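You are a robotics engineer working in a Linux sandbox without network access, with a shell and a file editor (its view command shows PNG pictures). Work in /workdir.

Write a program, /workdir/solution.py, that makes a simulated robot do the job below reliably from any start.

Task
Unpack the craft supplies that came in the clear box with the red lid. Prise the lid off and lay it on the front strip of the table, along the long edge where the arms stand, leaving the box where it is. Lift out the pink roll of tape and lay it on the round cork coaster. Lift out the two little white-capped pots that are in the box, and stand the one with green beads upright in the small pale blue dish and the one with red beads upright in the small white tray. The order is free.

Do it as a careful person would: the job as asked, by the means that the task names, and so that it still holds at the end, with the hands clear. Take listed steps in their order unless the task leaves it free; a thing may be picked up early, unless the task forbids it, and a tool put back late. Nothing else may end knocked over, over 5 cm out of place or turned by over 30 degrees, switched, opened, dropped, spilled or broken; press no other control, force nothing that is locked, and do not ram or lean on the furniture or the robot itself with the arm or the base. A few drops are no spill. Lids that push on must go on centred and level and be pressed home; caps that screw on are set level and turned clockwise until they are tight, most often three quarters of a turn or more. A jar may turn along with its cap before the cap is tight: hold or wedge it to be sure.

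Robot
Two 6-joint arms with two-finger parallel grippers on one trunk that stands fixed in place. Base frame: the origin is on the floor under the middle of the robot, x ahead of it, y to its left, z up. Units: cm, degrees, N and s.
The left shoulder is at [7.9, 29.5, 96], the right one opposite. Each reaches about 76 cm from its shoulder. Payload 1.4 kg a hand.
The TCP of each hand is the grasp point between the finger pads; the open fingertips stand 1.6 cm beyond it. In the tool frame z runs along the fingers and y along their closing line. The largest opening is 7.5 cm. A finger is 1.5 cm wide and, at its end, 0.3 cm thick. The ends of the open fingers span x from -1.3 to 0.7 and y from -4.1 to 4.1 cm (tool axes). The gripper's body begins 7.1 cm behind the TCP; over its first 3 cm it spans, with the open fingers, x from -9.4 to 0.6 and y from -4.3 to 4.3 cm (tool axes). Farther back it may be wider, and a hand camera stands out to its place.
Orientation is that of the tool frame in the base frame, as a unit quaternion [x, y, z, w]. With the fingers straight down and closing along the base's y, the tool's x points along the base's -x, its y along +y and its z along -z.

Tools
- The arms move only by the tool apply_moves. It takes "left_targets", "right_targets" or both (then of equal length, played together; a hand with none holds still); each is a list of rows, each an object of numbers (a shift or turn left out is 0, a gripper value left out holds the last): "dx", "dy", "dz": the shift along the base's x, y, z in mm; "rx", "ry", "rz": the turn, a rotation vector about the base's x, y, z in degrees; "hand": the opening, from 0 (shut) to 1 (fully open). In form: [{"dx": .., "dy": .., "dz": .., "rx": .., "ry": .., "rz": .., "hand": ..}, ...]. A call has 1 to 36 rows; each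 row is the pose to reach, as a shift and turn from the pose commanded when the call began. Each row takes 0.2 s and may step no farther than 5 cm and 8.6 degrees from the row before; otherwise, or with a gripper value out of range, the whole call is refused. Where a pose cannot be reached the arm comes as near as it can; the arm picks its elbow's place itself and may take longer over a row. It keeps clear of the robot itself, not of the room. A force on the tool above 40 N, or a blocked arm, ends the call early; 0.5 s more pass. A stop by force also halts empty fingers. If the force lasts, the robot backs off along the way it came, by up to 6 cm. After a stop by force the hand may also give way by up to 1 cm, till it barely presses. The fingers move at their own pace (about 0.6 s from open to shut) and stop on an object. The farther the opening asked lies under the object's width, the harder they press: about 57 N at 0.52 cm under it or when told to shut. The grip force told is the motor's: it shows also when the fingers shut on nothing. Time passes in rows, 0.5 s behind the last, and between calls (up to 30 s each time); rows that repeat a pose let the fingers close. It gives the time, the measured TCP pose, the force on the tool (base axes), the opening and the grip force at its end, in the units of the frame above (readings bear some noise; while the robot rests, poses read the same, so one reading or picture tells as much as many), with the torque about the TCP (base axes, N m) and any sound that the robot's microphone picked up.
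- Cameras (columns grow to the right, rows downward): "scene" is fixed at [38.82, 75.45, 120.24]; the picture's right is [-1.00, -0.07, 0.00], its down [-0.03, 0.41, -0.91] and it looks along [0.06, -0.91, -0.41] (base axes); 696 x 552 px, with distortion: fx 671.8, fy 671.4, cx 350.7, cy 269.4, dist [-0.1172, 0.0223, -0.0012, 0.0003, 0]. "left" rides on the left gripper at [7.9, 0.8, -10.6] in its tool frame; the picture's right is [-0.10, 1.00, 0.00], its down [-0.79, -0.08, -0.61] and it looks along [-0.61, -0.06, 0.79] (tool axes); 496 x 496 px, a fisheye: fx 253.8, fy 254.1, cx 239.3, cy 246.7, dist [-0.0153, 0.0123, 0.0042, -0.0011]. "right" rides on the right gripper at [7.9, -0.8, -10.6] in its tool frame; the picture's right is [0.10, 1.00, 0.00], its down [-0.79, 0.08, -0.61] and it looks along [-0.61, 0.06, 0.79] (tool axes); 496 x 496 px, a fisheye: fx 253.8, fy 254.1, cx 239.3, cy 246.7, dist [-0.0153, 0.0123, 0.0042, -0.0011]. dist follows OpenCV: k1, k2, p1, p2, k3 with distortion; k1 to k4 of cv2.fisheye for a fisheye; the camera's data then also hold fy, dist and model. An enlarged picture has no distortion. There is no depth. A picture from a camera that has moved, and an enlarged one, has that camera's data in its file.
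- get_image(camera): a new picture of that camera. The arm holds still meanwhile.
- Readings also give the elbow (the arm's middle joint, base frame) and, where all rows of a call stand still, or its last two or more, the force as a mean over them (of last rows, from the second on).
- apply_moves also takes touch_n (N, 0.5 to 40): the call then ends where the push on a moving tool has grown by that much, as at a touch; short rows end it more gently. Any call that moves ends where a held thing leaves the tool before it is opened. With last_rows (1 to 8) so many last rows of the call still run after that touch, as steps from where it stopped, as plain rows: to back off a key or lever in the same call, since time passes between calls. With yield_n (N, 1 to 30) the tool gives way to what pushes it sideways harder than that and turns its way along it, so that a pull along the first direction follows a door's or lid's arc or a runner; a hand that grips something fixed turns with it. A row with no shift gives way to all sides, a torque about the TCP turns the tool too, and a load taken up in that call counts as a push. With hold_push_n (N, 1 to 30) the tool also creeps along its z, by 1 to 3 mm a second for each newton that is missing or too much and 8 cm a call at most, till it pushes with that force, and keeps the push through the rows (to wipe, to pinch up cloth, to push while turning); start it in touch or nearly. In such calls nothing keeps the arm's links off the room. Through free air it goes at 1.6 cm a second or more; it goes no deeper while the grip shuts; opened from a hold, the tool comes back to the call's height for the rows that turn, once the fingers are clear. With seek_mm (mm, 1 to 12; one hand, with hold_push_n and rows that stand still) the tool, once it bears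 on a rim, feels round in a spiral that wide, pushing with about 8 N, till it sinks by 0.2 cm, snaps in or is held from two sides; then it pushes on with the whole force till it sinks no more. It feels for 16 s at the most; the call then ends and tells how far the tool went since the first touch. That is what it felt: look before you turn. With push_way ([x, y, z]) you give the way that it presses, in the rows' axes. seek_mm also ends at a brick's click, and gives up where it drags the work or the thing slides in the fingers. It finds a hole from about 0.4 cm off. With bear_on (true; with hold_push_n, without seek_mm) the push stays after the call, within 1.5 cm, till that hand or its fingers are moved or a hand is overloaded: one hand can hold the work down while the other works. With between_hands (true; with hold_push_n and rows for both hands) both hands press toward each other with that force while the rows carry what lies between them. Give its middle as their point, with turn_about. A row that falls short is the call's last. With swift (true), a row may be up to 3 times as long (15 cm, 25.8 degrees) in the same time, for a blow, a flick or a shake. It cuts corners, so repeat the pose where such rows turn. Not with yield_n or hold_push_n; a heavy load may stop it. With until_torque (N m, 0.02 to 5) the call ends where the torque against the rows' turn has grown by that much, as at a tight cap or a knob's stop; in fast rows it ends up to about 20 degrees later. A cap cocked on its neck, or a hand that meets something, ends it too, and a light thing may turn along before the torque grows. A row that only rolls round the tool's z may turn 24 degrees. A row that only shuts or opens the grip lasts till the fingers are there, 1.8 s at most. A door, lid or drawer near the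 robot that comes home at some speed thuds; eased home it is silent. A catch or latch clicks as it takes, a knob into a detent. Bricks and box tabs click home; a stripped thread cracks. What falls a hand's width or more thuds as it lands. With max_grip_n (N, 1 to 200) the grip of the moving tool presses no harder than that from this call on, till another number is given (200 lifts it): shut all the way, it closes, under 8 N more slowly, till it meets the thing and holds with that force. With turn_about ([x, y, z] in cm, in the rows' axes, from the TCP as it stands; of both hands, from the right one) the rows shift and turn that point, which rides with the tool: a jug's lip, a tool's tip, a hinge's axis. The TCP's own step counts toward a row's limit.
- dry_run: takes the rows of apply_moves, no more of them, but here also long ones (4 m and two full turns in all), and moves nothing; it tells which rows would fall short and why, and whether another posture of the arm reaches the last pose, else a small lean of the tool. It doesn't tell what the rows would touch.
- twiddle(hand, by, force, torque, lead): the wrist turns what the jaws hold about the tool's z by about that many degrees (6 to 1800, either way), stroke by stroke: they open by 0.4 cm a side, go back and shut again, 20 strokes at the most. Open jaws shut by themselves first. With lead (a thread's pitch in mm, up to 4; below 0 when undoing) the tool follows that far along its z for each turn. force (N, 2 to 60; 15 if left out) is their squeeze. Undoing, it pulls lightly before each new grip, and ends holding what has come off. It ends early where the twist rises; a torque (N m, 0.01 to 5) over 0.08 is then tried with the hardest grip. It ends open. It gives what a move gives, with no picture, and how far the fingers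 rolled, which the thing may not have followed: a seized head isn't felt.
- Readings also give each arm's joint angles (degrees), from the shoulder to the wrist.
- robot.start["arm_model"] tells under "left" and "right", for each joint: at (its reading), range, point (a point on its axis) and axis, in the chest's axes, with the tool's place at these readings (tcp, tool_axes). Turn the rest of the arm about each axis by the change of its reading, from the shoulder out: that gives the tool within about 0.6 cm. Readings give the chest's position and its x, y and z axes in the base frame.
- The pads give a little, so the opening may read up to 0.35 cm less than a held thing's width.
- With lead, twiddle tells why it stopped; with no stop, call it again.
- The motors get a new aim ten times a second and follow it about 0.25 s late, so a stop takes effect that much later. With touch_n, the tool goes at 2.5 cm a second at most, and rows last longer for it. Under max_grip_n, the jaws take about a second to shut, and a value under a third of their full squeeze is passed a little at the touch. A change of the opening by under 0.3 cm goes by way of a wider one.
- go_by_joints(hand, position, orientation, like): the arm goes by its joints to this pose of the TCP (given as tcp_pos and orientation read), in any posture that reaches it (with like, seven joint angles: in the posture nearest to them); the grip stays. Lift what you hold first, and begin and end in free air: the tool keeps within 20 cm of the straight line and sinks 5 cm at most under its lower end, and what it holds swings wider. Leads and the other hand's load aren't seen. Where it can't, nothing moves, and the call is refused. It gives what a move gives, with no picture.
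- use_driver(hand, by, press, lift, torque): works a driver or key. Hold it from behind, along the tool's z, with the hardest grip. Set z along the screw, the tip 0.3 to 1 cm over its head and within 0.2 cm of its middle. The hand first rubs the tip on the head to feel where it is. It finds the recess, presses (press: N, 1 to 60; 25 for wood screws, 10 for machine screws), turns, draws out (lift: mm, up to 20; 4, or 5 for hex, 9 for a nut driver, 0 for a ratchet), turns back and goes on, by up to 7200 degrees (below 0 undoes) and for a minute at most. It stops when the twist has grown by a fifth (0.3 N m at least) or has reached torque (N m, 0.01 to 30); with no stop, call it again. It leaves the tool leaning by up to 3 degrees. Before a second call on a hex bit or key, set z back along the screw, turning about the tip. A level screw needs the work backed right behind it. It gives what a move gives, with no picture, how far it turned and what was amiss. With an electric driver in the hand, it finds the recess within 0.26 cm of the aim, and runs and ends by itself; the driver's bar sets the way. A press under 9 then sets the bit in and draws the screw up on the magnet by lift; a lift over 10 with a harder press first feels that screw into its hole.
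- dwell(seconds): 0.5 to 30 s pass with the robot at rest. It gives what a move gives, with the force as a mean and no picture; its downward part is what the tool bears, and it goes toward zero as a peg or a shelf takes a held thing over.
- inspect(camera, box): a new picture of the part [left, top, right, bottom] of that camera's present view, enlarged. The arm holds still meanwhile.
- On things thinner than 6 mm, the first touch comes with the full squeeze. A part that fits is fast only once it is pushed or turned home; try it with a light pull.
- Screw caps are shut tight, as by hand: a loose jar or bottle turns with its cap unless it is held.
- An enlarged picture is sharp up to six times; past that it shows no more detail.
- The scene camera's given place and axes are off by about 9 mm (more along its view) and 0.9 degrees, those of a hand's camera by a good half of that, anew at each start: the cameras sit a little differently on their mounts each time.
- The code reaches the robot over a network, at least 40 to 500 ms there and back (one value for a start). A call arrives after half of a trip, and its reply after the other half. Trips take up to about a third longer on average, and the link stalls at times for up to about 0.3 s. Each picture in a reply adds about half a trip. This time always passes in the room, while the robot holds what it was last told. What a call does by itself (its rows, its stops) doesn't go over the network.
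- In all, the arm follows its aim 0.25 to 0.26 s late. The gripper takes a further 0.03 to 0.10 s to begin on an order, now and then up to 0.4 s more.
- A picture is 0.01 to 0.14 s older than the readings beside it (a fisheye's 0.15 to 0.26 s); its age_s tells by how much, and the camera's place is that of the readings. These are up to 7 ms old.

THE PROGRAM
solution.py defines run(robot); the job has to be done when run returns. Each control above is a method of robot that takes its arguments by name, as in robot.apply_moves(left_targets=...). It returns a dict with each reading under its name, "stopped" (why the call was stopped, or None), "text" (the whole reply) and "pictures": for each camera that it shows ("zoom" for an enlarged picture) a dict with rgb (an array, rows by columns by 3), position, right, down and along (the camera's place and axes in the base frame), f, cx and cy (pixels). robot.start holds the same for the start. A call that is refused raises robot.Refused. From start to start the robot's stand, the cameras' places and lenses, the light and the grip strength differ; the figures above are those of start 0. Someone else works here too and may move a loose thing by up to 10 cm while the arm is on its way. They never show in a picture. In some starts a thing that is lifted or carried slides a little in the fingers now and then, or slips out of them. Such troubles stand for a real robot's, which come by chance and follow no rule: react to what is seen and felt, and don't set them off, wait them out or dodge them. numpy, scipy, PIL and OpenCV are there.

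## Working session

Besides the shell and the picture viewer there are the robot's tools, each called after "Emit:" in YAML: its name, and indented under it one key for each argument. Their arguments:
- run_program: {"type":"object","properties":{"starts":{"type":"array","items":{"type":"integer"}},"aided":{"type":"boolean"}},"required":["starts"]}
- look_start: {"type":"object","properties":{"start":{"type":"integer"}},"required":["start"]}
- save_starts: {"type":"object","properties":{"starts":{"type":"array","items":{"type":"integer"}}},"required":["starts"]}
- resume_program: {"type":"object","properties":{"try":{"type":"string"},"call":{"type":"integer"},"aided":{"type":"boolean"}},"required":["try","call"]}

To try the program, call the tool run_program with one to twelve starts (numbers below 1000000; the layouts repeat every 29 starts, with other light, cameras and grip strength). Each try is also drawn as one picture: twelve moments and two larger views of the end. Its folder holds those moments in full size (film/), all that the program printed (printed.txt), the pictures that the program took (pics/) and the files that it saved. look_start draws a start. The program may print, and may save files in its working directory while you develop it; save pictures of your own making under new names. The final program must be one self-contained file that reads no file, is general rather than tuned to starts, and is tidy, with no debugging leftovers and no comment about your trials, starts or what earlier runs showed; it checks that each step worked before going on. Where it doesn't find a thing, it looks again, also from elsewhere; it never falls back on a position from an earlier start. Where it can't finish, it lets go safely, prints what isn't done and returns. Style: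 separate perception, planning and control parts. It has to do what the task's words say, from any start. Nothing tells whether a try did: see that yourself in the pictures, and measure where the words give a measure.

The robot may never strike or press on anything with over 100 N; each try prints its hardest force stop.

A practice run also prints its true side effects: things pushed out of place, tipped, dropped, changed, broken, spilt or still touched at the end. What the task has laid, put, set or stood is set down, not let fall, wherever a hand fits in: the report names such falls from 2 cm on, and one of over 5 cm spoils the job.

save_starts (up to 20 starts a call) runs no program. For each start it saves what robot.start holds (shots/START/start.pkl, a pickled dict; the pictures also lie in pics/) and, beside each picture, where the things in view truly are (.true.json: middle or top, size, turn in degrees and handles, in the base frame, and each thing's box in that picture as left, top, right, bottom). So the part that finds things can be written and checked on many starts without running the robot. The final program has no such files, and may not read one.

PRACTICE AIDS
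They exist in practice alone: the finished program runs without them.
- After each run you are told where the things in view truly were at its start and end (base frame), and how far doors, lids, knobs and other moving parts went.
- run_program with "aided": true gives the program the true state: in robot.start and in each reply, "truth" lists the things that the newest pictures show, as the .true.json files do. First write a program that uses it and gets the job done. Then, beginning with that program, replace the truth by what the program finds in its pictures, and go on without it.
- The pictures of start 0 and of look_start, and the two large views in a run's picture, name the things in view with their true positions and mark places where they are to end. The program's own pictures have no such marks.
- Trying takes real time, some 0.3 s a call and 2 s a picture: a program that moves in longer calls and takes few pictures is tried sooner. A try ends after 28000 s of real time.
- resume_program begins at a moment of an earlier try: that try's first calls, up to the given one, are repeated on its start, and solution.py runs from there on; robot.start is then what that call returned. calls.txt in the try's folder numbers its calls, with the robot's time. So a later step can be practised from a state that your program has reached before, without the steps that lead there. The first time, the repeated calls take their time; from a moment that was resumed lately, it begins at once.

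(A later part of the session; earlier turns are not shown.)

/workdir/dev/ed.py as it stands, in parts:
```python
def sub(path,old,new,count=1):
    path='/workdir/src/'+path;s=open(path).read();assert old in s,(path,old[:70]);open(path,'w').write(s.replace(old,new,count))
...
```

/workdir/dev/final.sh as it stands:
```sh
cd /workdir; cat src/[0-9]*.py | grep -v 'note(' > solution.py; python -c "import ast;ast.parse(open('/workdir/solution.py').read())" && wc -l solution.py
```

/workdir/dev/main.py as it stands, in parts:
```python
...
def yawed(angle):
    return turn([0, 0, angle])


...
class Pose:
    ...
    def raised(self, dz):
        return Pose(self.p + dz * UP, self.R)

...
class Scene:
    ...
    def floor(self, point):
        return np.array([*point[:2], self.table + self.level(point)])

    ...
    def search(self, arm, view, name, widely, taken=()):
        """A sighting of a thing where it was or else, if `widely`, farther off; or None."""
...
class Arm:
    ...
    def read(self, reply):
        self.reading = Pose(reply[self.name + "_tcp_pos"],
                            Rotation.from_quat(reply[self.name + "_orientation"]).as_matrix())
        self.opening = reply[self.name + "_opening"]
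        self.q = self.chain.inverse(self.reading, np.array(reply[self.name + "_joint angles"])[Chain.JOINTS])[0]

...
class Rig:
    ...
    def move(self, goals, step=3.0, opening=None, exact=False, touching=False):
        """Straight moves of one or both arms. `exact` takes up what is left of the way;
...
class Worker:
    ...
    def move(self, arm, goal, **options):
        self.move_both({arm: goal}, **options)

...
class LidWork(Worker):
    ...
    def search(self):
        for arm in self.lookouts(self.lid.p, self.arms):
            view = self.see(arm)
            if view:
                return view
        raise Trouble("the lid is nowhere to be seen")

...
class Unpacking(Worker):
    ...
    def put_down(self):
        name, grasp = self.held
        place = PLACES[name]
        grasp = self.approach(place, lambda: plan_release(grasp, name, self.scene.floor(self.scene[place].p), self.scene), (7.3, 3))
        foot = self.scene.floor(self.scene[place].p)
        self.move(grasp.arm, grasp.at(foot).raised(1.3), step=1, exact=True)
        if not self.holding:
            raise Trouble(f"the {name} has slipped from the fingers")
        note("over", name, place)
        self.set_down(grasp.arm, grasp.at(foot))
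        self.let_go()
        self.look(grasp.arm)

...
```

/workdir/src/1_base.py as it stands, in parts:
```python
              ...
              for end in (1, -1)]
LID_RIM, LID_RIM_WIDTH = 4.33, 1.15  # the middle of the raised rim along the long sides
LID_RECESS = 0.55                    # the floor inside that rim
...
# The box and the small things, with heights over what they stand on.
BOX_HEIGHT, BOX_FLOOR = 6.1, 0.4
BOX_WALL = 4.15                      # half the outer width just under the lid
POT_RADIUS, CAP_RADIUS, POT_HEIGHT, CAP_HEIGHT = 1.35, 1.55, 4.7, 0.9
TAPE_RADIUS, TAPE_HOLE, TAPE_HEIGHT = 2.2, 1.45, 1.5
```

```bash
cd /workdir && cat src/2_see* src/2b_table*; cat dev/aided.py dev/wrapper.py; cat dev/sumr.py
```

```text
# ======================================================================================
# Perception
# ======================================================================================

class View:
    """A picture with its camera. `fix` moves the camera from its given to its estimated place."""

    def __init__(self, picture, fix=Pose()):
        self.rgb = np.asarray(picture["rgb"], np.float32)
        self.pose = fix @ Pose(picture["position"], frame_of([picture[axis] for axis in ("right", "down", "along")]))
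        self.focal = np.array([picture["f"], picture.get("fy", picture["f"])], float)
        self.centre = np.array([picture["cx"], picture["cy"]], float)
        self.fisheye = picture.get("model") == "fisheye"
        self.dist = np.array(picture.get("dist", np.zeros(5)), float)
        self.clear = np.ones(self.rgb.shape[:2], np.uint8)
        self.tones = {}

    def tone(self, shape):
        if shape not in self.tones:
            self.tones[shape] = shape.tone(self.rgb, 0.9)
        return self.tones[shape]

    @property
    def eye(self):
        return self.pose.p

    def project(self, points):
        c = (np.asarray(points, float) - self.eye) @ self.pose.R
        if self.fisheye:
            r = np.hypot(c[..., :1], c[..., 1:2]) + 1e-12
            t = np.arctan2(r, c[..., 2:])
            xy = c[..., :2] * t * np.polyval(np.r_[self.dist[::-1], 1], t * t) / r
        else:
            k1, k2, p1, p2, k3 = self.dist
            x, y = np.moveaxis(np.clip(c[..., :2] / np.maximum(c[..., 2:], 1e-3), -1.2, 1.2), -1, 0)
            rr = x * x + y * y
            grow = 1 + rr * (k1 + rr * (k2 + rr * k3))
            xy = np.stack([x * grow + 2 * p1 * x * y + p2 * (rr + 2 * x * x),
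                           y * grow + 2 * p2 * x * y + p1 * (rr + 2 * y * y)], -1)
        return xy * self.focal + self.centre

    def rays(self, pixels):
        xy = (np.asarray(pixels, float) - self.centre) / self.focal
        if self.fisheye:
            t = r = np.linalg.norm(xy, axis=1) + 1e-12
            for _ in range(6):
                t = r / np.polyval(np.r_[self.dist[::-1], 1], t * t)
            c = np.c_[xy * (np.sin(t) / r)[:, None], np.cos(t)]
        else:
            c = unit(np.c_[cv2.undistortPoints(xy[:, None], np.eye(3), self.dist)[:, 0], np.ones(len(xy))])
        return c @ self.pose.R.T

    def on_plane(self, pixels, z):
        rays = self.rays(pixels)
        return self.eye + rays * ((z - self.eye[2]) / np.minimum(rays[:, 2], -1e-3))[:, None]

    def edge(self, points, ways):
        """Pixels of a contour and their outward normals; it runs anticlockwise to the eye."""
        pixels = self.project(points)
        way = unit(self.project(points + 0.02 * ways) - pixels)
        return pixels, np.stack([-way[..., 1], way[..., 0]], -1)

    def steepness(self, points):
        """The sine of the angle at which the camera looks down on points."""
        return unit(self.eye - points)[..., 2]

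    def shows(self, pixels):
        return sample(self.clear, pixels, cv2.BORDER_CONSTANT) > 0.99

    def hide(self, points):
        """Mark whatever lies behind the hull of these points as telling nothing."""
        cv2.fillConvexPoly(self.clear, cv2.convexHull(self.project(points).round().astype(np.int32)), 0)

    def hide_gripper(self, tool, opening):
        """Mark the gripper, and the dark corners of the fisheye, as telling nothing."""
        self.clear[:] = 0
        cv2.circle(self.clear, tuple(int(c) for c in self.centre), int(1.06 * self.focal[0]), 1, -1)
        shapes = [np.array([[0.6, y, z] for y, z in ((-8, -6), (8, -6), (8, -10), (-8, -10))]) + [[-6, 0, 0]]]
        for side in (1, -1):
            finger = np.vstack([FINGER_OUTLINE, [[-7, 0, -7], [-7, 4, -8], [0.9, 3.5, -7.5]]])
            shapes.append((finger + [0, opening / 2, 0]) * [1, side, 1])
        for shape in shapes:
            outline = self.project(tool @ along(np.vstack([shape, shape[:1]]), 0.3)[0]).round().astype(np.int32)
            cv2.fillPoly(self.clear, [outline], 0)
            cv2.polylines(self.clear, [outline], True, 0, 5)
        self.clear[int(self.project(tool @ [-6, 0, -6])[1]):] = 0


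def sample(image, pixels, border=cv2.BORDER_REPLICATE):
    pixels = np.asarray(pixels, np.float32)
    grid = pixels.reshape(-1 if pixels.ndim < 3 else len(pixels), 1 if pixels.ndim < 3 else -1, 2)
    values = cv2.remap(image.astype(np.float32), grid, None, cv2.INTER_LINEAR, borderMode=border)
    return values.reshape(pixels.shape[:-1] + image.shape[2:])


def blur(image, sigma):
    return cv2.GaussianBlur(image, (0, 0), sigma)


def strongest(image, pixels, normals, reach, rim=False):
    """Along each normal, where the image falls most steeply (or peaks most sharply), and how much."""
    offsets = np.arange(-reach - 1, reach + 1.01, 0.5)
    profile = sample(image, pixels[:, None] + normals[:, None] * offsets[:, None])
    response = profile[:, 2:-2] - (profile[:, :-4] + profile[:, 4:]) / 2 if rim else profile[:, 1:-3] - profile[:, 3:-1]
    k = np.clip(response.argmax(1), 1, response.shape[1] - 2)
    before, peak, after = (response[np.arange(len(k)), k + d] for d in (-1, 0, 1))
    fine = np.clip(0.5 * (before - after) / np.minimum(before - 2 * peak + after, -1e-9), -1, 1)
    return pixels + normals * (offsets[k + 2] + 0.5 * fine)[:, None], peak


def fit_camera_mount(picture, tool, opening):
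    """How the hand's camera truly sits, from where it sees its own fingers.

    Returns the correction in the tool frame and the fit's error in pixels.
    """
    view = View(picture, tool.inv())
    parts = [along(((FINGER_OUTLINE + [0, opening / 2, 0]) * [1, side, 1])[::side], 0.25) for side in (1, -1)]
    points, ways = (np.vstack(part) for part in zip(*parts))
    given = view.pose
    image = blur(view.rgb[..., 0], 0.8)

    def seen_with(x):
        view.pose = given.nudged(x)
        return view.edge(points, ways)

    pixels, normals = seen_with(np.zeros(6))
    shifts = np.mgrid[-28:29:2, -28:29:2].reshape(2, -1).T
    level = np.log(blur(image, 1.5) + 10)
    contrast = sample(level, pixels + 3 * normals + shifts[:, None]) - sample(level, pixels - 3 * normals + shifts[:, None])
    rough = pixels + shifts[np.clip(contrast, -0.4, 0.4).mean(1).argmax()]
    x = least_squares(lambda x: np.r_[0.2 * (seen_with(x)[0] - rough).ravel(), x / 0.3], np.zeros(6)).x
    for reach in (8, 6, 4, 3, 2):
        pixels, normals = seen_with(x)
        found, _ = strongest(-image, pixels, normals, reach)
        fit = least_squares(lambda x: np.r_[((seen_with(x)[0] - found) * normals).sum(1) / 0.6, x / 0.35],
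                            x, loss="soft_l1")
        x = fit.x
    seen_with(x)
    return view.pose @ given.inv(), 0.6 * float(np.median(np.abs(fit.fun[:-6])))


class Sighting:
    """A thing's pose as a view shows it. Subclasses tell by how many pixels a pose misses its edges."""

    def __init__(self, view, pose, oblong=True):
        self.view, self.pose, self.oblong = view, pose, oblong
        self.level = 0.0             # the height over the table at which the thing must be
        self.wobble = np.array([0.04, 0.04, 0.06, 0.5, 0.5, 0.5 if oblong else 100])     # how it may differ from that

    def fit(self, guess, spread, scale=0.7):
        """Fit the pose to the edges, within about `spread` of the guess. Large misses count for less."""
        def residuals(twist):
            misses = self.misses(guess.nudged(twist)) / scale
            return np.r_[misses / (1 + misses * misses) ** 0.3, twist / spread]

        self.pose = guess.nudged(least_squares(residuals, guess.twist_to(self.pose), x_scale=[1, 1, 1, 5, 5, 5],
                                               max_nfev=20, ftol=1e-3).x)

    def equations(self):
        """Slopes and misses such that `slopes @ twist + misses` is unit noise for the twist to the true pose.
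        Neighbouring edge points err alike, and blur may make the whole outline swell or shrink."""
        misses = self.misses(self.pose)
        slopes = [(self.misses(self.pose.nudged(0.02 * twist)) - misses) / 0.02 for twist in np.eye(6)]
        weights = 1 / (1 + misses * misses)
        system = np.array([*slopes, misses]).T
        system -= 0.7 * np.average(system, axis=0, weights=weights)
        system = np.linalg.qr(system * np.sqrt(60 * weights / len(weights))[:, None], mode="r")
        return system[:6, :6], system[:6, 6]


# ---- The lid -------------------------------------------------------------------------

def red_patches(view):
    """Masks of the larger red patches, largest first."""
    rgb = blur(view.rgb, 0.7)
    r, g, b = np.moveaxis(rgb, -1, 0)
    red = (r - g - np.abs(g - b)) / (r + g + b + 30) > 0.12
    _, labels, stats, _ = cv2.connectedComponentsWithStats(red.astype(np.uint8))
    return [labels == k for k in 1 + np.argsort(-stats[1:, cv2.CC_STAT_AREA])[:4]
            if stats[k, cv2.CC_STAT_AREA] > 500]


def free_outline(view, mask, count=250, reach=3.0):
    """Sub-pixel points of a red patch's outline, where it lies before a lighter ground."""
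    contour = max(cv2.findContours(mask.astype(np.uint8), cv2.RETR_EXTERNAL, cv2.CHAIN_APPROX_NONE)[0], key=len)
    contour = gaussian_filter1d(contour[:, 0].astype(float), 1.5, axis=0, mode="wrap")
    way = unit(np.roll(contour, -2, 0) - np.roll(contour, 2, 0))
    every = max(1, len(contour) // count)
    pixels, normals = contour[::every], np.c_[-way[:, 1], way[:, 0]][::every]
    offsets = np.linspace(-reach, reach, 25)
    profile = sample(view.rgb, pixels[:, None] + normals[:, None] * offsets[:, None])
    inner, outer = profile[:, :3].mean(1), profile[:, -3:].mean(1)
    step = outer - inner
    crossed = ((profile - inner[:, None]) * step[:, None]).sum(2) / ((step * step).sum(1) + 1e-6)[:, None]
    pixels = pixels + normals * (reach * 25 / 24 * (1 - 2 * np.clip(crossed, 0, 1).mean(1)))[:, None]
    lighter = outer.sum(1) > 0.95 * inner.sum(1)
    neutral = (outer[:, 0] - outer[:, 1]) / (outer.sum(1) + 30) < 0.08
    return pixels[lighter & neutral & view.shows(pixels)]


def outside_hull(points, corners):
    hull = corners[cv2.convexHull(corners.astype(np.float32), returnPoints=False)[:, 0]]
    sides = np.roll(hull, -1, 0) - hull
    normals = unit(np.c_[sides[:, 1], -sides[:, 0]])
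    return (points @ normals.T - (hull * normals).sum(1)).max(1)


class LidSighting(Sighting):
    """The lid, by its outline against what lies behind it."""

    def __init__(self, view, pose, pixels):
        super().__init__(view, pose)
        rays = view.rays(pixels) @ view.pose.R
        self.axes = Rotation.align_vectors([rays.mean(0)], [UP])[0].as_matrix()
        rays = rays @ self.axes
        flat, to_pixels = rays[:, :2] / rays[:, 2:], np.abs(rays[:, 2]) ** 1.5 * view.focal[0]
        outermost = outside_hull(flat, flat) * to_pixels > -5        # glare may have eaten into the patch
        self.flat, self.to_pixels = flat[outermost], to_pixels[outermost]

    def misses(self, pose):
        parts = [(self.view.pose.inv() @ pose) @ part @ self.axes for part in LID_PARTS]
        gaps = [outside_hull(self.flat, part[:, :2] / np.maximum(part[:, 2:], 0.5)) for part in parts]
        return np.min(gaps, 0) * self.to_pixels


def find_lid(view, height, near=None):
    """A sighting of the lid at about this height, or None. `near` is where it is expected."""
    for mask in red_patches(view):
        pixels = free_outline(view, mask)
        if len(pixels) < 60:
            continue
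        guesses = [] if near is None else [near]
        top = view.on_plane(np.argwhere(mask)[::7, ::-1], height + LID_HALF[2] / 2)
        middle, size, angle = cv2.minAreaRect(top[:, :2].astype(np.float32))
        if 9 < max(size) < 32:
            guesses.append(Pose([*middle, height], yawed(wrap(angle + (90 if size[1] > size[0] else 0), 180))))
        for guess in guesses:
            lid = LidSighting(view, guess, pixels)
            for scale in (5, 0.7):
                lid.fit(guess, np.array([3, 3, 1.5, 3, 3, 10]), scale)
            whole = np.ptp(view.project(lid.pose @ LID_PARTS[0]), axis=0).max()
            if (np.mean(np.abs(lid.misses(lid.pose)) < 1) > 0.7 and np.ptp(pixels, axis=0).max() > 0.6 * whole
                    and abs(lid.pose.p[2] - height) < 4 and lid.pose.R[2, 2] > 0.97):
                return lid
    return None


def find_lid_below(view, ceiling):
    """A sighting of the lid when its height is not known yet, or None."""
    for height in ceiling - np.arange(5, 45, 5):
        lid = find_lid(view, height)
        if lid:
            for _ in range(2):
                lid = find_lid(view, lid.pose.p[2], lid.pose) or lid
            return lid
    return None


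# ---- The table -----------------------------------------------------------------------

class Overhead:
    """A view redrawn to scale as if from straight above, for things at one height.
    Rows run along x and columns along y."""

    def __init__(self, view, centre, half, z, cell):
        self.cell, self.z = cell, z
        self.xs, self.ys = (c + np.arange(-h, h, cell) for c, h in zip(centre[:2], np.broadcast_to(half, 2)))
        self.points = np.stack([*np.meshgrid(self.xs, self.ys, indexing="ij"),
                                np.full((len(self.xs), len(self.ys)), z)], -1)
        pixels = view.project(self.points)
        self.rgb, self.shown = sample(view.rgb, pixels), view.shows(pixels)

    def pixels(self, points):
        return (np.asarray(points)[..., 1::-1] - [self.ys[0], self.xs[0]]) / self.cell


def chroma(rgb):
    return rgb / (rgb.sum(-1, keepdims=True) + 1e-3)


def table_colour(view, near, z):
    """The table's colour in this view: that of the lighter half of what lies round a place."""
    above = Overhead(view, near, 14, z, 0.4)
    rgb = above.rgb[above.shown] if above.shown.any() else view.rgb.reshape(-1, 3)
    return np.median(rgb[rgb.sum(1) >= np.median(rgb.sum(1))], axis=0)


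def bare_table(above, colour):
    """Where an overhead picture shows nothing but the table, lit or shaded."""
    rgb = cv2.medianBlur(above.rgb, 5) / colour
    return (np.abs(chroma(rgb) - 1 / 3).sum(-1) < 0.07) & (rgb.mean(-1) > 0.4)


def find_front_edge(view, box, z):
    """A frame on the table's near edge, abreast of the box and with x into the table, or None."""
    above = Overhead(view, box - [16, 0, 0], (24, 36), z, 0.2)
    bare = bare_table(above, table_colour(view, box, z))
    evidence = np.where(above.shown, bare - 0.5, 0).astype(np.float32)
    depths, offsets = np.arange(-34, -4, 0.2), np.arange(-34, 34, 0.5)
    best, edge = 0.3, None
    for angle in np.arange(-15, 15.1, 1.0):
        lines = Pose(box, yawed(angle)) @ np.stack(np.broadcast_arrays(depths[:, None], offsets, 0), -1)
        profile = sample(evidence, above.pixels(lines), cv2.BORDER_CONSTANT).mean(1)
        rise = np.convolve(profile, np.r_[np.ones(8), -np.ones(8)] / 8, "same")
        if rise.max() > best:
            best = rise.max()
            edge = Pose([*box[:2], z], yawed(angle)) @ Pose([depths[rise.argmax()] - 0.1, 0, 0])
    return edge


def is_bare(view, spot, half):
    """Whether the view shows a rectangle of the table to be free."""
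    above = Overhead(view, spot.p, max(half) + 3, spot.p[2], 0.2)
    inside = (np.abs((spot.inv() @ above.points)[..., :2]) < half).all(-1)
    taken = ~bare_table(above, table_colour(view, spot.p, spot.p[2])) & above.shown
    return above.shown[inside].mean() > 0.7 and taken[inside].mean() < 0.01
import main,pickle,traceback,time
from main import *
np.set_printoptions(precision=2,suppress=True,linewidth=200)
NAMES=dict(green='pot of green drills',red='pot of red drills',tape='roll of washi tape',dish='small glazed dish',tray='white drill tray',coaster='round cork coaster',box='food box',lid='lid')
SHORT={v:k for k,v in NAMES.items()}
def f1(a):return '['+' '.join('%.1f'%x for x in np.ravel(a))+']'
class Log:
    def __init__(s,robot):
        s.truth={t['name']:t for t in robot.start.get('truth') or []};s.log=[];s.moves=[];s.lines=[];s.t=0;s.chi=[];s.told=dict(s.truth);s.scene=None
    def hook(s,rig,scene):
        take=rig.take;s.rig,s.scene=rig,scene;s.note('start',scene['lid'].p,'table',scene.table,s.chi);s.chi=[]
        def take2(r):
            s.t=r.get('time',s.t)
            for t in r.get('truth') or []:
                n=t['name'];o=s.told.setdefault(n,t)
                if n in SHORT and (np.linalg.norm(np.subtract(o['centre'],t['centre']))>.45 or abs(o['tilt']-t['tilt'])>4) and (t['foot_top_z'][0]<74.8 or t['tilt']>8):
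                    s.note('   TRUE',SHORT[n],t['centre'],'%d'%t['yaw'],t['tilt']);s.told[n]=t
                s.truth[n]=t
            ex=[l for l in r['text'].split('\n') if l and not l.startswith(('left_','right_','time','chest','left joints allow','right joints allow','heard: pop','stops so far','stopped'))]
            if (ex and not r.get('pictures')) or r['stopped']:s.note('TXT',r['stopped'],ex)
            return take(r)
        def look2(arm):
            pic=rig.picture(arm.name);v=arm.view(pic);s.before=arm.pose;s.arm=arm
            s.log.append(dict(cam=arm.name,png=cv2.imencode('.png',pic['rgb'])[1],pic={k:x for k,x in pic.items() if k!='rgb'},pose=(v.pose.p,v.pose.R),tool=(arm.pose.p,arm.pose.R),read=(arm.reading.p,arm.reading.R),opening=arm.opening,truth=dict(s.truth),table=scene.table,box=(scene['box'].p,scene['box'].R),things={n:(scene[n].p,scene[n].R) for n in scene.levels},line=len(s.lines),belief=pickle.dumps((rig.belief,scene.levels))))
            return v
        move=rig.move
        def move2(goals,**o):
            r=move(goals,**o)
            for arm,g in goals.items():
                d=arm.pose.p-g.p;e=rotvec(arm.pose.R@g.R.T)
                line=('MOVE',arm.name[0],'goal',f1(g.p),'off',d,e.round(0),'cmd-read',f1(arm.commanded.p-arm.reading.p),'q',arm.q.round(0),r or '')
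                s.moves.append('%3.0fs '%s.t+' '.join(map(str,line)))
                if np.linalg.norm(d)>1.8 or np.linalg.norm(e)>12: s.note(*line)
            return r
        rig.take=take2;rig.look=look2;rig.move=move2
    def note(s,*a):
        if a[0]=='hook': return s.hook(*a[1:])
        if a[0]=='chi': s.chi.append('%s%.0f%s'%(a[1][:2],a[2],'/%.0f'%a[3] if a[2]>15 else ''));return
        if a[0]=='look':
            s.log[-1]['after']=(s.arm.pose.p,s.arm.pose.R)
            err=[s.scene[n].p[:2]-s.truth[NAMES[n]]['centre'][:2] for n in a[2] if NAMES[n] in s.truth]
            a=('look',a[1][0],' '.join(s.chi),'fix',f1(s.before.twist_to(s.arm.pose)),'err',f1(np.mean(err,0)) if err else '','+-%.1f'%np.abs(err-np.mean(err,0)).max() if err else '','z%.1f'%(s.scene.table-74));s.chi=[]
        if a[0]=='over': s.pair=a[1:]
        if a[0] in('over','set','cling') and s.truth and getattr(s,'pair',None):
            t,p=(s.truth[NAMES[n]] for n in s.pair);a+=('| true',np.subtract(t['centre'],p['centre'])[:2],t['foot_top_z'][0],t['tilt'])
        s.lines.append('%3.0fs v%d '%(s.t,len(s.log)-1)+' '.join('%.2f'%x if isinstance(x,float) else str(x) for x in a))
    def dump(s):
        pickle.dump(s.log,open('views.pkl','wb'));open('moves.txt','w').write('\n'.join(s.moves)+'\n');open('notes.txt','w').write('\n'.join(s.lines)+'\n')
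def run(robot,job=None):
    L=Log(robot);main.note=L.note
    def pr(*a):L.note('PRINT',*a);print(*a)
    main.print=pr
    try:(job or main.run)(robot)
    except Exception:pr(traceback.format_exc()[-600:])
    L.dump()
import sys;sys.path.insert(0,'/workdir/dev')
from aided import run
import sys,glob,re
for d in sorted(glob.glob('/workdir/runs/%s_start*'%sys.argv[1])):
    L=open(d+'/notes.txt').read().split('\n');o=[]
    pop=[l.split()[3] for l in L if ' press ' in l and l.endswith("'pop']")]
    o.append('pop'+(pop[0] if pop else '-'))
    for l in L:
        t=l.split()[0] if l.strip() else ''
        if 'PRINT' in l:o.append(t+' '+l.split('PRINT')[1].replace('A step failed','F')[:90])
        elif 'TXT' in l:o.append(t+' '+re.sub(r'; the commanded pose.*one','',l.split('TXT')[1])[:130])
        elif 'MOVE' in l:o.append(t+' OFF'+re.search(r'off (\[[^\]]*\])',l)[1].replace('  ',' '))
        elif 'look' in l:o+=[t+' '+m for m in re.findall(r'[a-z][a-z]\d+/\d+',l) if int(re.search(r'\d+',m)[0])>22]
        elif 'cling' in l and 'true' in l:o.append('put'+re.sub(r'\s+',' ',l.split('true')[1]))
    print(d.split('/')[-1][4:],' |'.join(o)[:int(sys.argv[2]) if len(sys.argv)>2 else 600])
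```

```bash
cd /workdir && cut -c1-190 runs/043_start127/notes.txt | sed -n 14,80p; python dev/sumr.py 043 400
```

```text
 30s v5 press 34 None [-0.1   3.95 -0.85 -0.03 -3.86 -0.85] ['pop']
 32s v5 press 41 None [ 0.01  3.89 -0.81  0.06 -3.79 -0.85] ['pop']
 48s v6 look l li3 fix [-0.2 -0.0 0.2 0.2 -0.2 -0.6] err [0.0 0.1] +-0.0 z-0.1
 53s v7 look l li2 fix [0.2 -0.1 -0.1 -0.0 -0.2 -0.2] err [-0.0 0.1] +-0.0 z-0.0
 57s v8 look l li3 fix [-0.1 -0.1 -0.0 -0.0 -0.2 -0.2] err [-0.0 0.1] +-0.0 z-0.0
 61s v8 lid down [-0.12 -0.03  0.15]
 63s v8 lid grip 1.07 ['pop']
 77s v8    TRUE lid [32.0, 21.1, 75.6] -90 2
 77s v8 set [-0.01  0.35  0.46]
 85s v9 look l li1 fix [0.0 -0.0 0.0 -0.1 0.0 -0.0] err [0.0 0.3] +-0.0 z-0.0
 85s v9 lid laid [ 7.03 19.49  1.33]
 93s v10 look l coinf/1 diinf/1 tainf/2 trinf/0 grinf/3 reinf/4 fix [0.1 0.0 -0.4 0.8 0.1 -0.1] err [0.2 0.2] +-4.6 z-0.0
 93s v10 plan red left 0.14 20.00
101s v11 look l ta1 re2 gr2 fix [0.0 0.0 -0.1 0.6 -0.1 -0.0] err [0.1 0.2] +-4.6 z-0.1
109s v12 look l ta1 re2 fix [0.0 0.0 -0.0 0.3 -0.1 -0.0] err [-2.2 0.2] +-2.2 z-0.1
113s v12 down [-0.16  0.14 -0.04] room 0.91
116s v12 grip 3.05
124s v13 beads red -0.03
124s v13 plan dish left -19.29 20.00
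129s v14 implausible red 23.42 [46.14  2.33 74.74]
129s v14 look l tr1 co2 di1 fix [-0.1 -0.1 0.1 -0.3 -0.0 -0.1] err [0.3 0.3] +-0.1 z-0.1
137s v15 look l tr1 di3 re1 fix [-0.0 0.0 -0.1 0.0 -0.1 -0.1] err [0.3 0.3] +-0.1 z-0.0
142s v15 over green dish | true [0.  0.2] 75.00 1
145s v15    TRUE green [55.5, 2.2, 76.7] -109 0
145s v15 set [ 0.09 -0.12  0.13] | true [0.3 0. ] 74.40 0
148s v15    TRUE green [55.6, 3.0, 76.6] -114 0
154s v17 cling -0.06 [ 0.07 -0.03  1.94] | true [0.4 0.8] 74.40 0
159s v18 implausible red 23.77 [46.19  2.32 74.84]
159s v18 look l tr1 co1 di3 gr4 fix [-0.2 -0.5 -0.1 0.1 0.3 -0.5] err [0.2 -0.3] +-0.1 z-0.0
159s v18 plan tape right 89.81 15.00
172s v19 look r ta2 di4 re1 gr3 fix [0.3 0.0 -0.2 -1.1 -0.2 0.8] err [0.1 -0.3] +-0.1 z-0.1
176s v20 look r ta1 di6 re1 fix [-0.1 0.1 -0.0 -0.3 -0.1 0.4] err [0.1 -0.3] +-0.1 z-0.1
185s v20 down [ 0.06 -0.02  0.27] room 1.51
188s v20 grip 0.94
192s v20 plan coaster right 22.65 15.00
201s v21 look r co3 di3 fix [0.0 0.5 0.2 0.2 -0.2 -0.1] err [0.0 -0.5] +-0.0 z-0.1
209s v22 look r co1 fix [-0.0 0.0 -0.1 0.1 -0.0 -0.0] err [-0.0 -0.5] +-0.0 z-0.1
214s v22 over tape coaster | true [-0.2 -0.3] 75.70 1
217s v22    TRUE tape [52.9, -10.2, 75.3] -158 1
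217s v22 set [-0.08 -0.12 -0.11] | true [-0.1 -0.2] 74.50 1
226s v24 cling 0.01 [-0.03  0.    1.32] | true [-0.1 -0.2] 74.50 0
231s v25 look r co1 ta1 di4 fix [-0.1 0.0 -0.1 0.1 0.1 -0.3] err [-0.1 -0.4] +-0.2 z-0.1
231s v25 plan red left -0.11 15.00
244s v26 look l tr1 co1 ta2 re3 fix [0.1 0.1 0.0 0.1 -0.4 0.1] err [-0.0 -0.3] +-0.2 z-0.1
249s v27 look l re6 fix [0.0 0.0 0.0 0.3 0.0 0.0] err [0.0 -0.3] +-0.0 z-0.1
254s v27 down [ 0.03 -0.14  0.37] room 1.01
256s v27 grip 3.01
264s v28 beads red 0.18
264s v28 plan tray left -18.18 15.00
270s v29 look l tr2 di3 gr2 fix [-0.1 -0.2 0.2 -0.6 0.1 -0.2] err [0.1 -0.3] +-0.1 z-0.1
277s v30 look l tr0 fix [0.0 0.0 0.0 -0.0 0.1 -0.0] err [0.2 -0.3] +-0.0 z-0.1
280s v30 over red tray | true [0.2 0.2] 75.50 1
282s v30    TRUE red [57.3, 13.5, 76.5] -107 1
282s v30 set [ 0.11 -0.01  0.02] | true [0.3 0. ] 74.20 1
286s v30    TRUE red [57.6, 14.1, 76.5] -106 0
292s v32 cling -0.09 [0.12 0.02 1.67] | true [0.6 0.6] 74.30 0
296s v33 look l tr1 di2 re5 gr5 fix [-0.0 -0.2 0.0 0.2 0.2 -0.2] err [0.1 -0.5] +-0.1 z-0.1
302s v34 look l tr1 co3 ta1 di6 re1 gr3 fix [0.1 0.0 -0.3 0.4 0.4 -0.3] err [-0.0 -0.5] +-0.2 z-0.1
308s v34 PRINT All is done.
start116 pop26 |63s  None ['heard: snap'] |66s  F: the lid snapped home again |put [ 0.5 -0.2] 74.30 0 |put [ 0.6 -0.2] 74.40 0 |put [-0.4 -0.5] 74.50 0 |349s  All is done.
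start117 pop18 |put [0.2 0. ] 74.40 0 |put [ 0. -0.1] 74.50 0 |put [-0.1 0. ] 74.30 0 |310s  All is done.
start118 pop18 |put [ 0.6 -0.2] 74.40 0 |put [-0.2 0. ] 74.50 0 |put [ 0.4 -0.1] 74.30 0 |326s  All is done.
start119 pop34 |put [ 0.6 -0.1] 74.30 0 |put [ 0.2 -0.2] 74.40 0 |put [ 0.1 -0.1] 74.50 0 |295s  All is done.
start120 pop10.00 |put [ 0.3 -0.1] 74.30 0 |put [ 0.1 -0.1] 74.40 0 |put [0.1 0.1] 74.50 0 |316s  All is done.
start121 pop10.00 |put [0.4 0. ] 74.40 0 |put [0. 0.] 74.50 0 |put [0.2 0. ] 74.30 0 |271s  All is done.
start122 pop34 |put [ 0.7 -0.2] 74.40 0 |put [-0.3 -0.3] 74.50 0 |put [0.5 0.1] 74.30 0 |286s  All is done.
start123 pop10.00 |put [ 0.3 -0.2] 74.40 0 |put [-0.2 0. ] 74.50 0 |230s co34/25 |put [0.1 0. ] 74.30 0 |298s  All is done.
start124 pop18 |put [ 0.4 -0.2] 74.40 0 |put [0.2 0.2] 74.50 0 |put [ 0.3 -0.1] 74.30 0 |283s  All is done.
start125 pop26 |put [ 0.4 -0.2] 74.30 0 |put [0.2 0. ] 74.40 0 |put [0. 0.1] 74.50 0 |321s  All is done.
start126 pop26 |put [ 0.2 -0.1] 74.40 0 |put [ 0. -0.1] 74.50 0 |put [0.1 0. ] 74.30 0 |276s  All is done.
start127 pop26 |put [0.4 0.8] 74.40 0 |put [-0.1 -0.2] 74.50 0 |put [0.6 0.6] 74.30 0 |308s  All is done.
```

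```bash
cd /workdir && cat > /tmp/st.py <<'E'
import glob,re,numpy as np
R=[]
for d in sorted(glob.glob('runs/04[23]_start*')):
    L=open(d+'/notes.txt').read().split('\n');cur=None
    for l in L:
        if 'true' not in l: continue
        v=[float(x) for x in re.search(r'true \[([^\]]*)\]',l)[1].split()]
        if ' over ' in l: cur=[d[-3:],l.split()[3],v]
        elif cur and ' set ' in l: cur.append(v)
        elif cur and 'cling' in l: cur.append(v);R.append(cur);cur=None
for n in('red','green','tape'):
    A=np.array([r[2:] for r in R if r[1]==n]);print(n,len(A),'mean',A.mean(0).round(2).tolist(),'sd',A.std(0).round(2).tolist(),'min',A[:,2].min(0),'max',A[:,2].max(0))
E
python /tmp/st.py; cat runs/043_start116/notes.txt | sed -n 5,32p | cut -c1-170
```

```text
red 12 mean [[0.05, -0.02], [0.22, -0.06], [0.32, -0.01]] sd [[0.14, 0.08], [0.12, 0.06], [0.21, 0.2]] min [-0.1 -0.2] max [0.6 0.6]
green 12 mean [[0.15, -0.02], [0.23, -0.09], [0.36, -0.05]] sd [[0.16, 0.13], [0.15, 0.08], [0.18, 0.27]] min [ 0.1 -0.2] max [0.7 0.8]
tape 12 mean [[-0.18, -0.13], [-0.14, -0.12], [-0.07, -0.08]] sd [[0.2, 0.15], [0.18, 0.17], [0.17, 0.18]] min [-0.4 -0.5] max [0.2 0.2]
  6s v1 look r li2 fix [0.0 0.3 -0.4 -1.2 -0.6 -0.5] err [0.1 -0.1] +-0.0 z-0.1
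 10s v2 look l li3 fix [0.0 0.2 0.0 0.1 0.3 0.1] err [0.1 -0.1] +-0.0 z-0.1
 10s v3 look r li3 fix [0.3 -0.0 -0.1 -0.1 0.0 -0.1] err [0.1 -0.1] +-0.0 z-0.1
 13s v4 look l li1 fix [-0.0 0.1 -0.1 0.1 0.2 -0.1] err [0.1 -0.1] +-0.0 z-0.1
 13s v5 look r li0 fix [0.0 0.0 -0.0 -0.1 0.1 -0.0] err [0.1 -0.1] +-0.0 z-0.1
 22s v5 under [-0.21  4.35 -1.08 -0.31 -4.39 -1.12]
 24s v5 press 10.00 None [-0.41  3.74 -1.08 -0.63 -3.8  -1.13] []
 26s v5 press 18 None [-0.34  3.67 -1.02 -0.59 -3.72 -1.02] []
 28s v5 press 26 None [-0.33  3.65 -1.   -0.53 -3.64 -0.96] ['pop']
 30s v5 press 34 None [-0.2   3.83 -1.03 -0.35 -3.74 -0.92] ['pop']
 32s v5 press 41 None [-0.19  3.81 -1.04 -0.36 -3.67 -1.  ] ['pop']
 47s v6 look l li1 fix [-0.0 0.1 0.1 0.2 -0.1 -0.4] err [0.1 -0.0] +-0.0 z-0.2
 52s v7 look l li2 fix [0.1 -0.1 -0.0 -0.3 -0.4 0.0] err [0.1 -0.0] +-0.0 z-0.1
 56s v8 look l li2 fix [-0.0 -0.1 -0.0 0.1 -0.1 -0.1] err [0.1 0.0] +-0.0 z-0.1
 63s v8 TXT None ['heard: snap']
 63s v8 lid down [-0.12 -0.02  0.19]
 65s v8 lid grip 1.06 ['pop', 'snap']
 66s v8    TRUE box [46.1, 6.4, 77.0] 0 0
 66s v8    TRUE tape [41.6, 6.5, 75.1] -90 0
 66s v8 PRINT A step failed: the lid snapped home again
 73s v9 look l li3 fix [0.1 0.2 -0.3 0.3 0.1 -0.1] err [0.0 0.5] +-0.0 z-0.1
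 73s v10 look r li4 fix [-0.0 0.3 0.0 0.2 -0.0 -0.2] err [0.1 0.5] +-0.0 z-0.1
 77s v11 look l li10 fix [-0.1 0.4 0.0 -0.1 0.2 0.1] err [0.1 0.5] +-0.0 z-0.0
 77s v12 look r li1 fix [-0.0 0.1 -0.1 -0.1 0.0 -0.1] err [0.1 0.4] +-0.0 z-0.0
 81s v13 look l li4 fix [-0.0 0.2 -0.0 0.1 0.2 -0.1] err [0.1 0.4] +-0.0 z-0.0
 81s v14 look r li1 fix [0.0 0.1 -0.1 -0.1 0.1 0.0] err [0.1 0.4] +-0.0 z-0.0
 87s v14 under [-0.06  4.41 -0.83 -0.11 -4.42 -0.93]
 89s v14 press 10.00 None [-0.31  3.78 -0.85 -0.41 -3.79 -0.88] ['pop', 'snap']
```

```bash
cd /workdir && cat dev/ed.py && python - <<'E'
import sys;sys.path.insert(0,'dev')
from ed import *
sub('5_job','''        foot = self.scene.floor(self.scene[place].p)
        self.move(grasp.arm, grasp.at(foot).raised(1.3), step=1, exact=True)''','''        foot = self.scene.floor(self.scene[place].p)
        if name in POTS:
            foot += yawed(grasp.yaw) @ [-0.3, 0, 0]      # the leaning hand creeps ahead as it bears down
        self.move(grasp.arm, grasp.at(foot).raised(1.3), step=1, exact=True)''')
E
sh dev/final.sh; awk 'length>120' solution.py | wc -l; python - <<'E'
import ast,builtins
src=open('/workdir/solution.py').read();t=ast.parse(src)
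names=[n.id for n in ast.walk(t) if isinstance(n,ast.Name) and isinstance(n.ctx,ast.Load)]+[n.attr for n in ast.walk(t) if isinstance(n,ast.Attribute) and isinstance(n.ctx,ast.Load)]
for n in ast.walk(t):
    if isinstance(n,(ast.FunctionDef,ast.ClassDef)) and n.name not in names and not n.name.startswith('__'): print('unused def',n.name)
    if isinstance(n,ast.Name) and isinstance(n.ctx,ast.Store) and n.id not in names and n.id!='_': print('unused var',n.id,n.lineno)
    if isinstance(n,ast.Attribute) and isinstance(n.ctx,ast.Store) and n.attr not in names: print('unused attr',n.attr,n.lineno)
    if isinstance(n,ast.alias) and (n.asname or n.name) not in names: print('unused import',n.name)
E
```

```text
def sub(path,old,new,count=1):
    path='/workdir/src/'+path;s=open(path).read();assert old in s,(path,old[:70]);open(path,'w').write(s.replace(old,new,count))
def cut(path,start,end,new):
    path='/workdir/src/'+path;s=open(path).read();i=s.index(start);j=s.index(end,i) if end else len(s);open(path,'w').write(s[:i]+new+s[j:])
1670 solution.py
9
unused def run
unused var LID_RIM_WIDTH 134
unused var BOX_FLOOR 139
unused var POT_RADIUS 141Traceback (most recent call last):
  File "<stdin>", line 3, in <module>
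  File "/workdir/dev/ed.py", line 2, in sub
    path='/workdir/src/'+path;s=open(path).read();assert old in s,(path,old[:70]);open(path,'w').write(s.replace(old,new,count))
                                ~~~~^^^^^^
FileNotFoundError: [Errno 2] No such file or directory: '/workdir/src/5_job'
```

```bash
cd /workdir && python - <<'E'
import sys;sys.path.insert(0,'dev')
from ed import *
sub('5_job.py','''        foot = self.scene.floor(self.scene[place].p)
        self.move(grasp.arm, grasp.at(foot).raised(1.3), step=1, exact=True)''','''        foot = self.scene.floor(self.scene[place].p)
        if name in POTS:
            foot += yawed(grasp.yaw) @ [-0.3, 0, 0]      # the leaning hand creeps ahead as it bears down
        self.move(grasp.arm, grasp.at(foot).raised(1.3), step=1, exact=True)''')
sub('1_base.py','LID_RIM, LID_RIM_WIDTH = 4.33, 1.15  #','LID_RIM = 4.33                       #')
sub('1_base.py','BOX_HEIGHT, BOX_FLOOR = 6.1, 0.4','BOX_HEIGHT = 6.1')
sub('1_base.py','POT_RADIUS, CAP_RADIUS, POT_HEIGHT, CAP_HEIGHT = 1.35, 1.55, 4.7, 0.9','CAP_RADIUS, CAP_HEIGHT, POT_HEIGHT = 1.55, 0.9, 4.7')
E
sh dev/final.sh; awk 'length>120 {print FILENAME": "FNR": "length}' src/*.py
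```

```text
1672 solution.py
src/2_see.py: 131: 124
src/2c_things.py: 156: 122
src/2d_scene.py: 112: 125
src/3_ctl.py: 103: 123
src/4_plan.py: 82: 122
src/5_job.py: 235: 124
src/5_job.py: 290: 123
src/5_job.py: 315: 122
src/5_job.py: 340: 132
```

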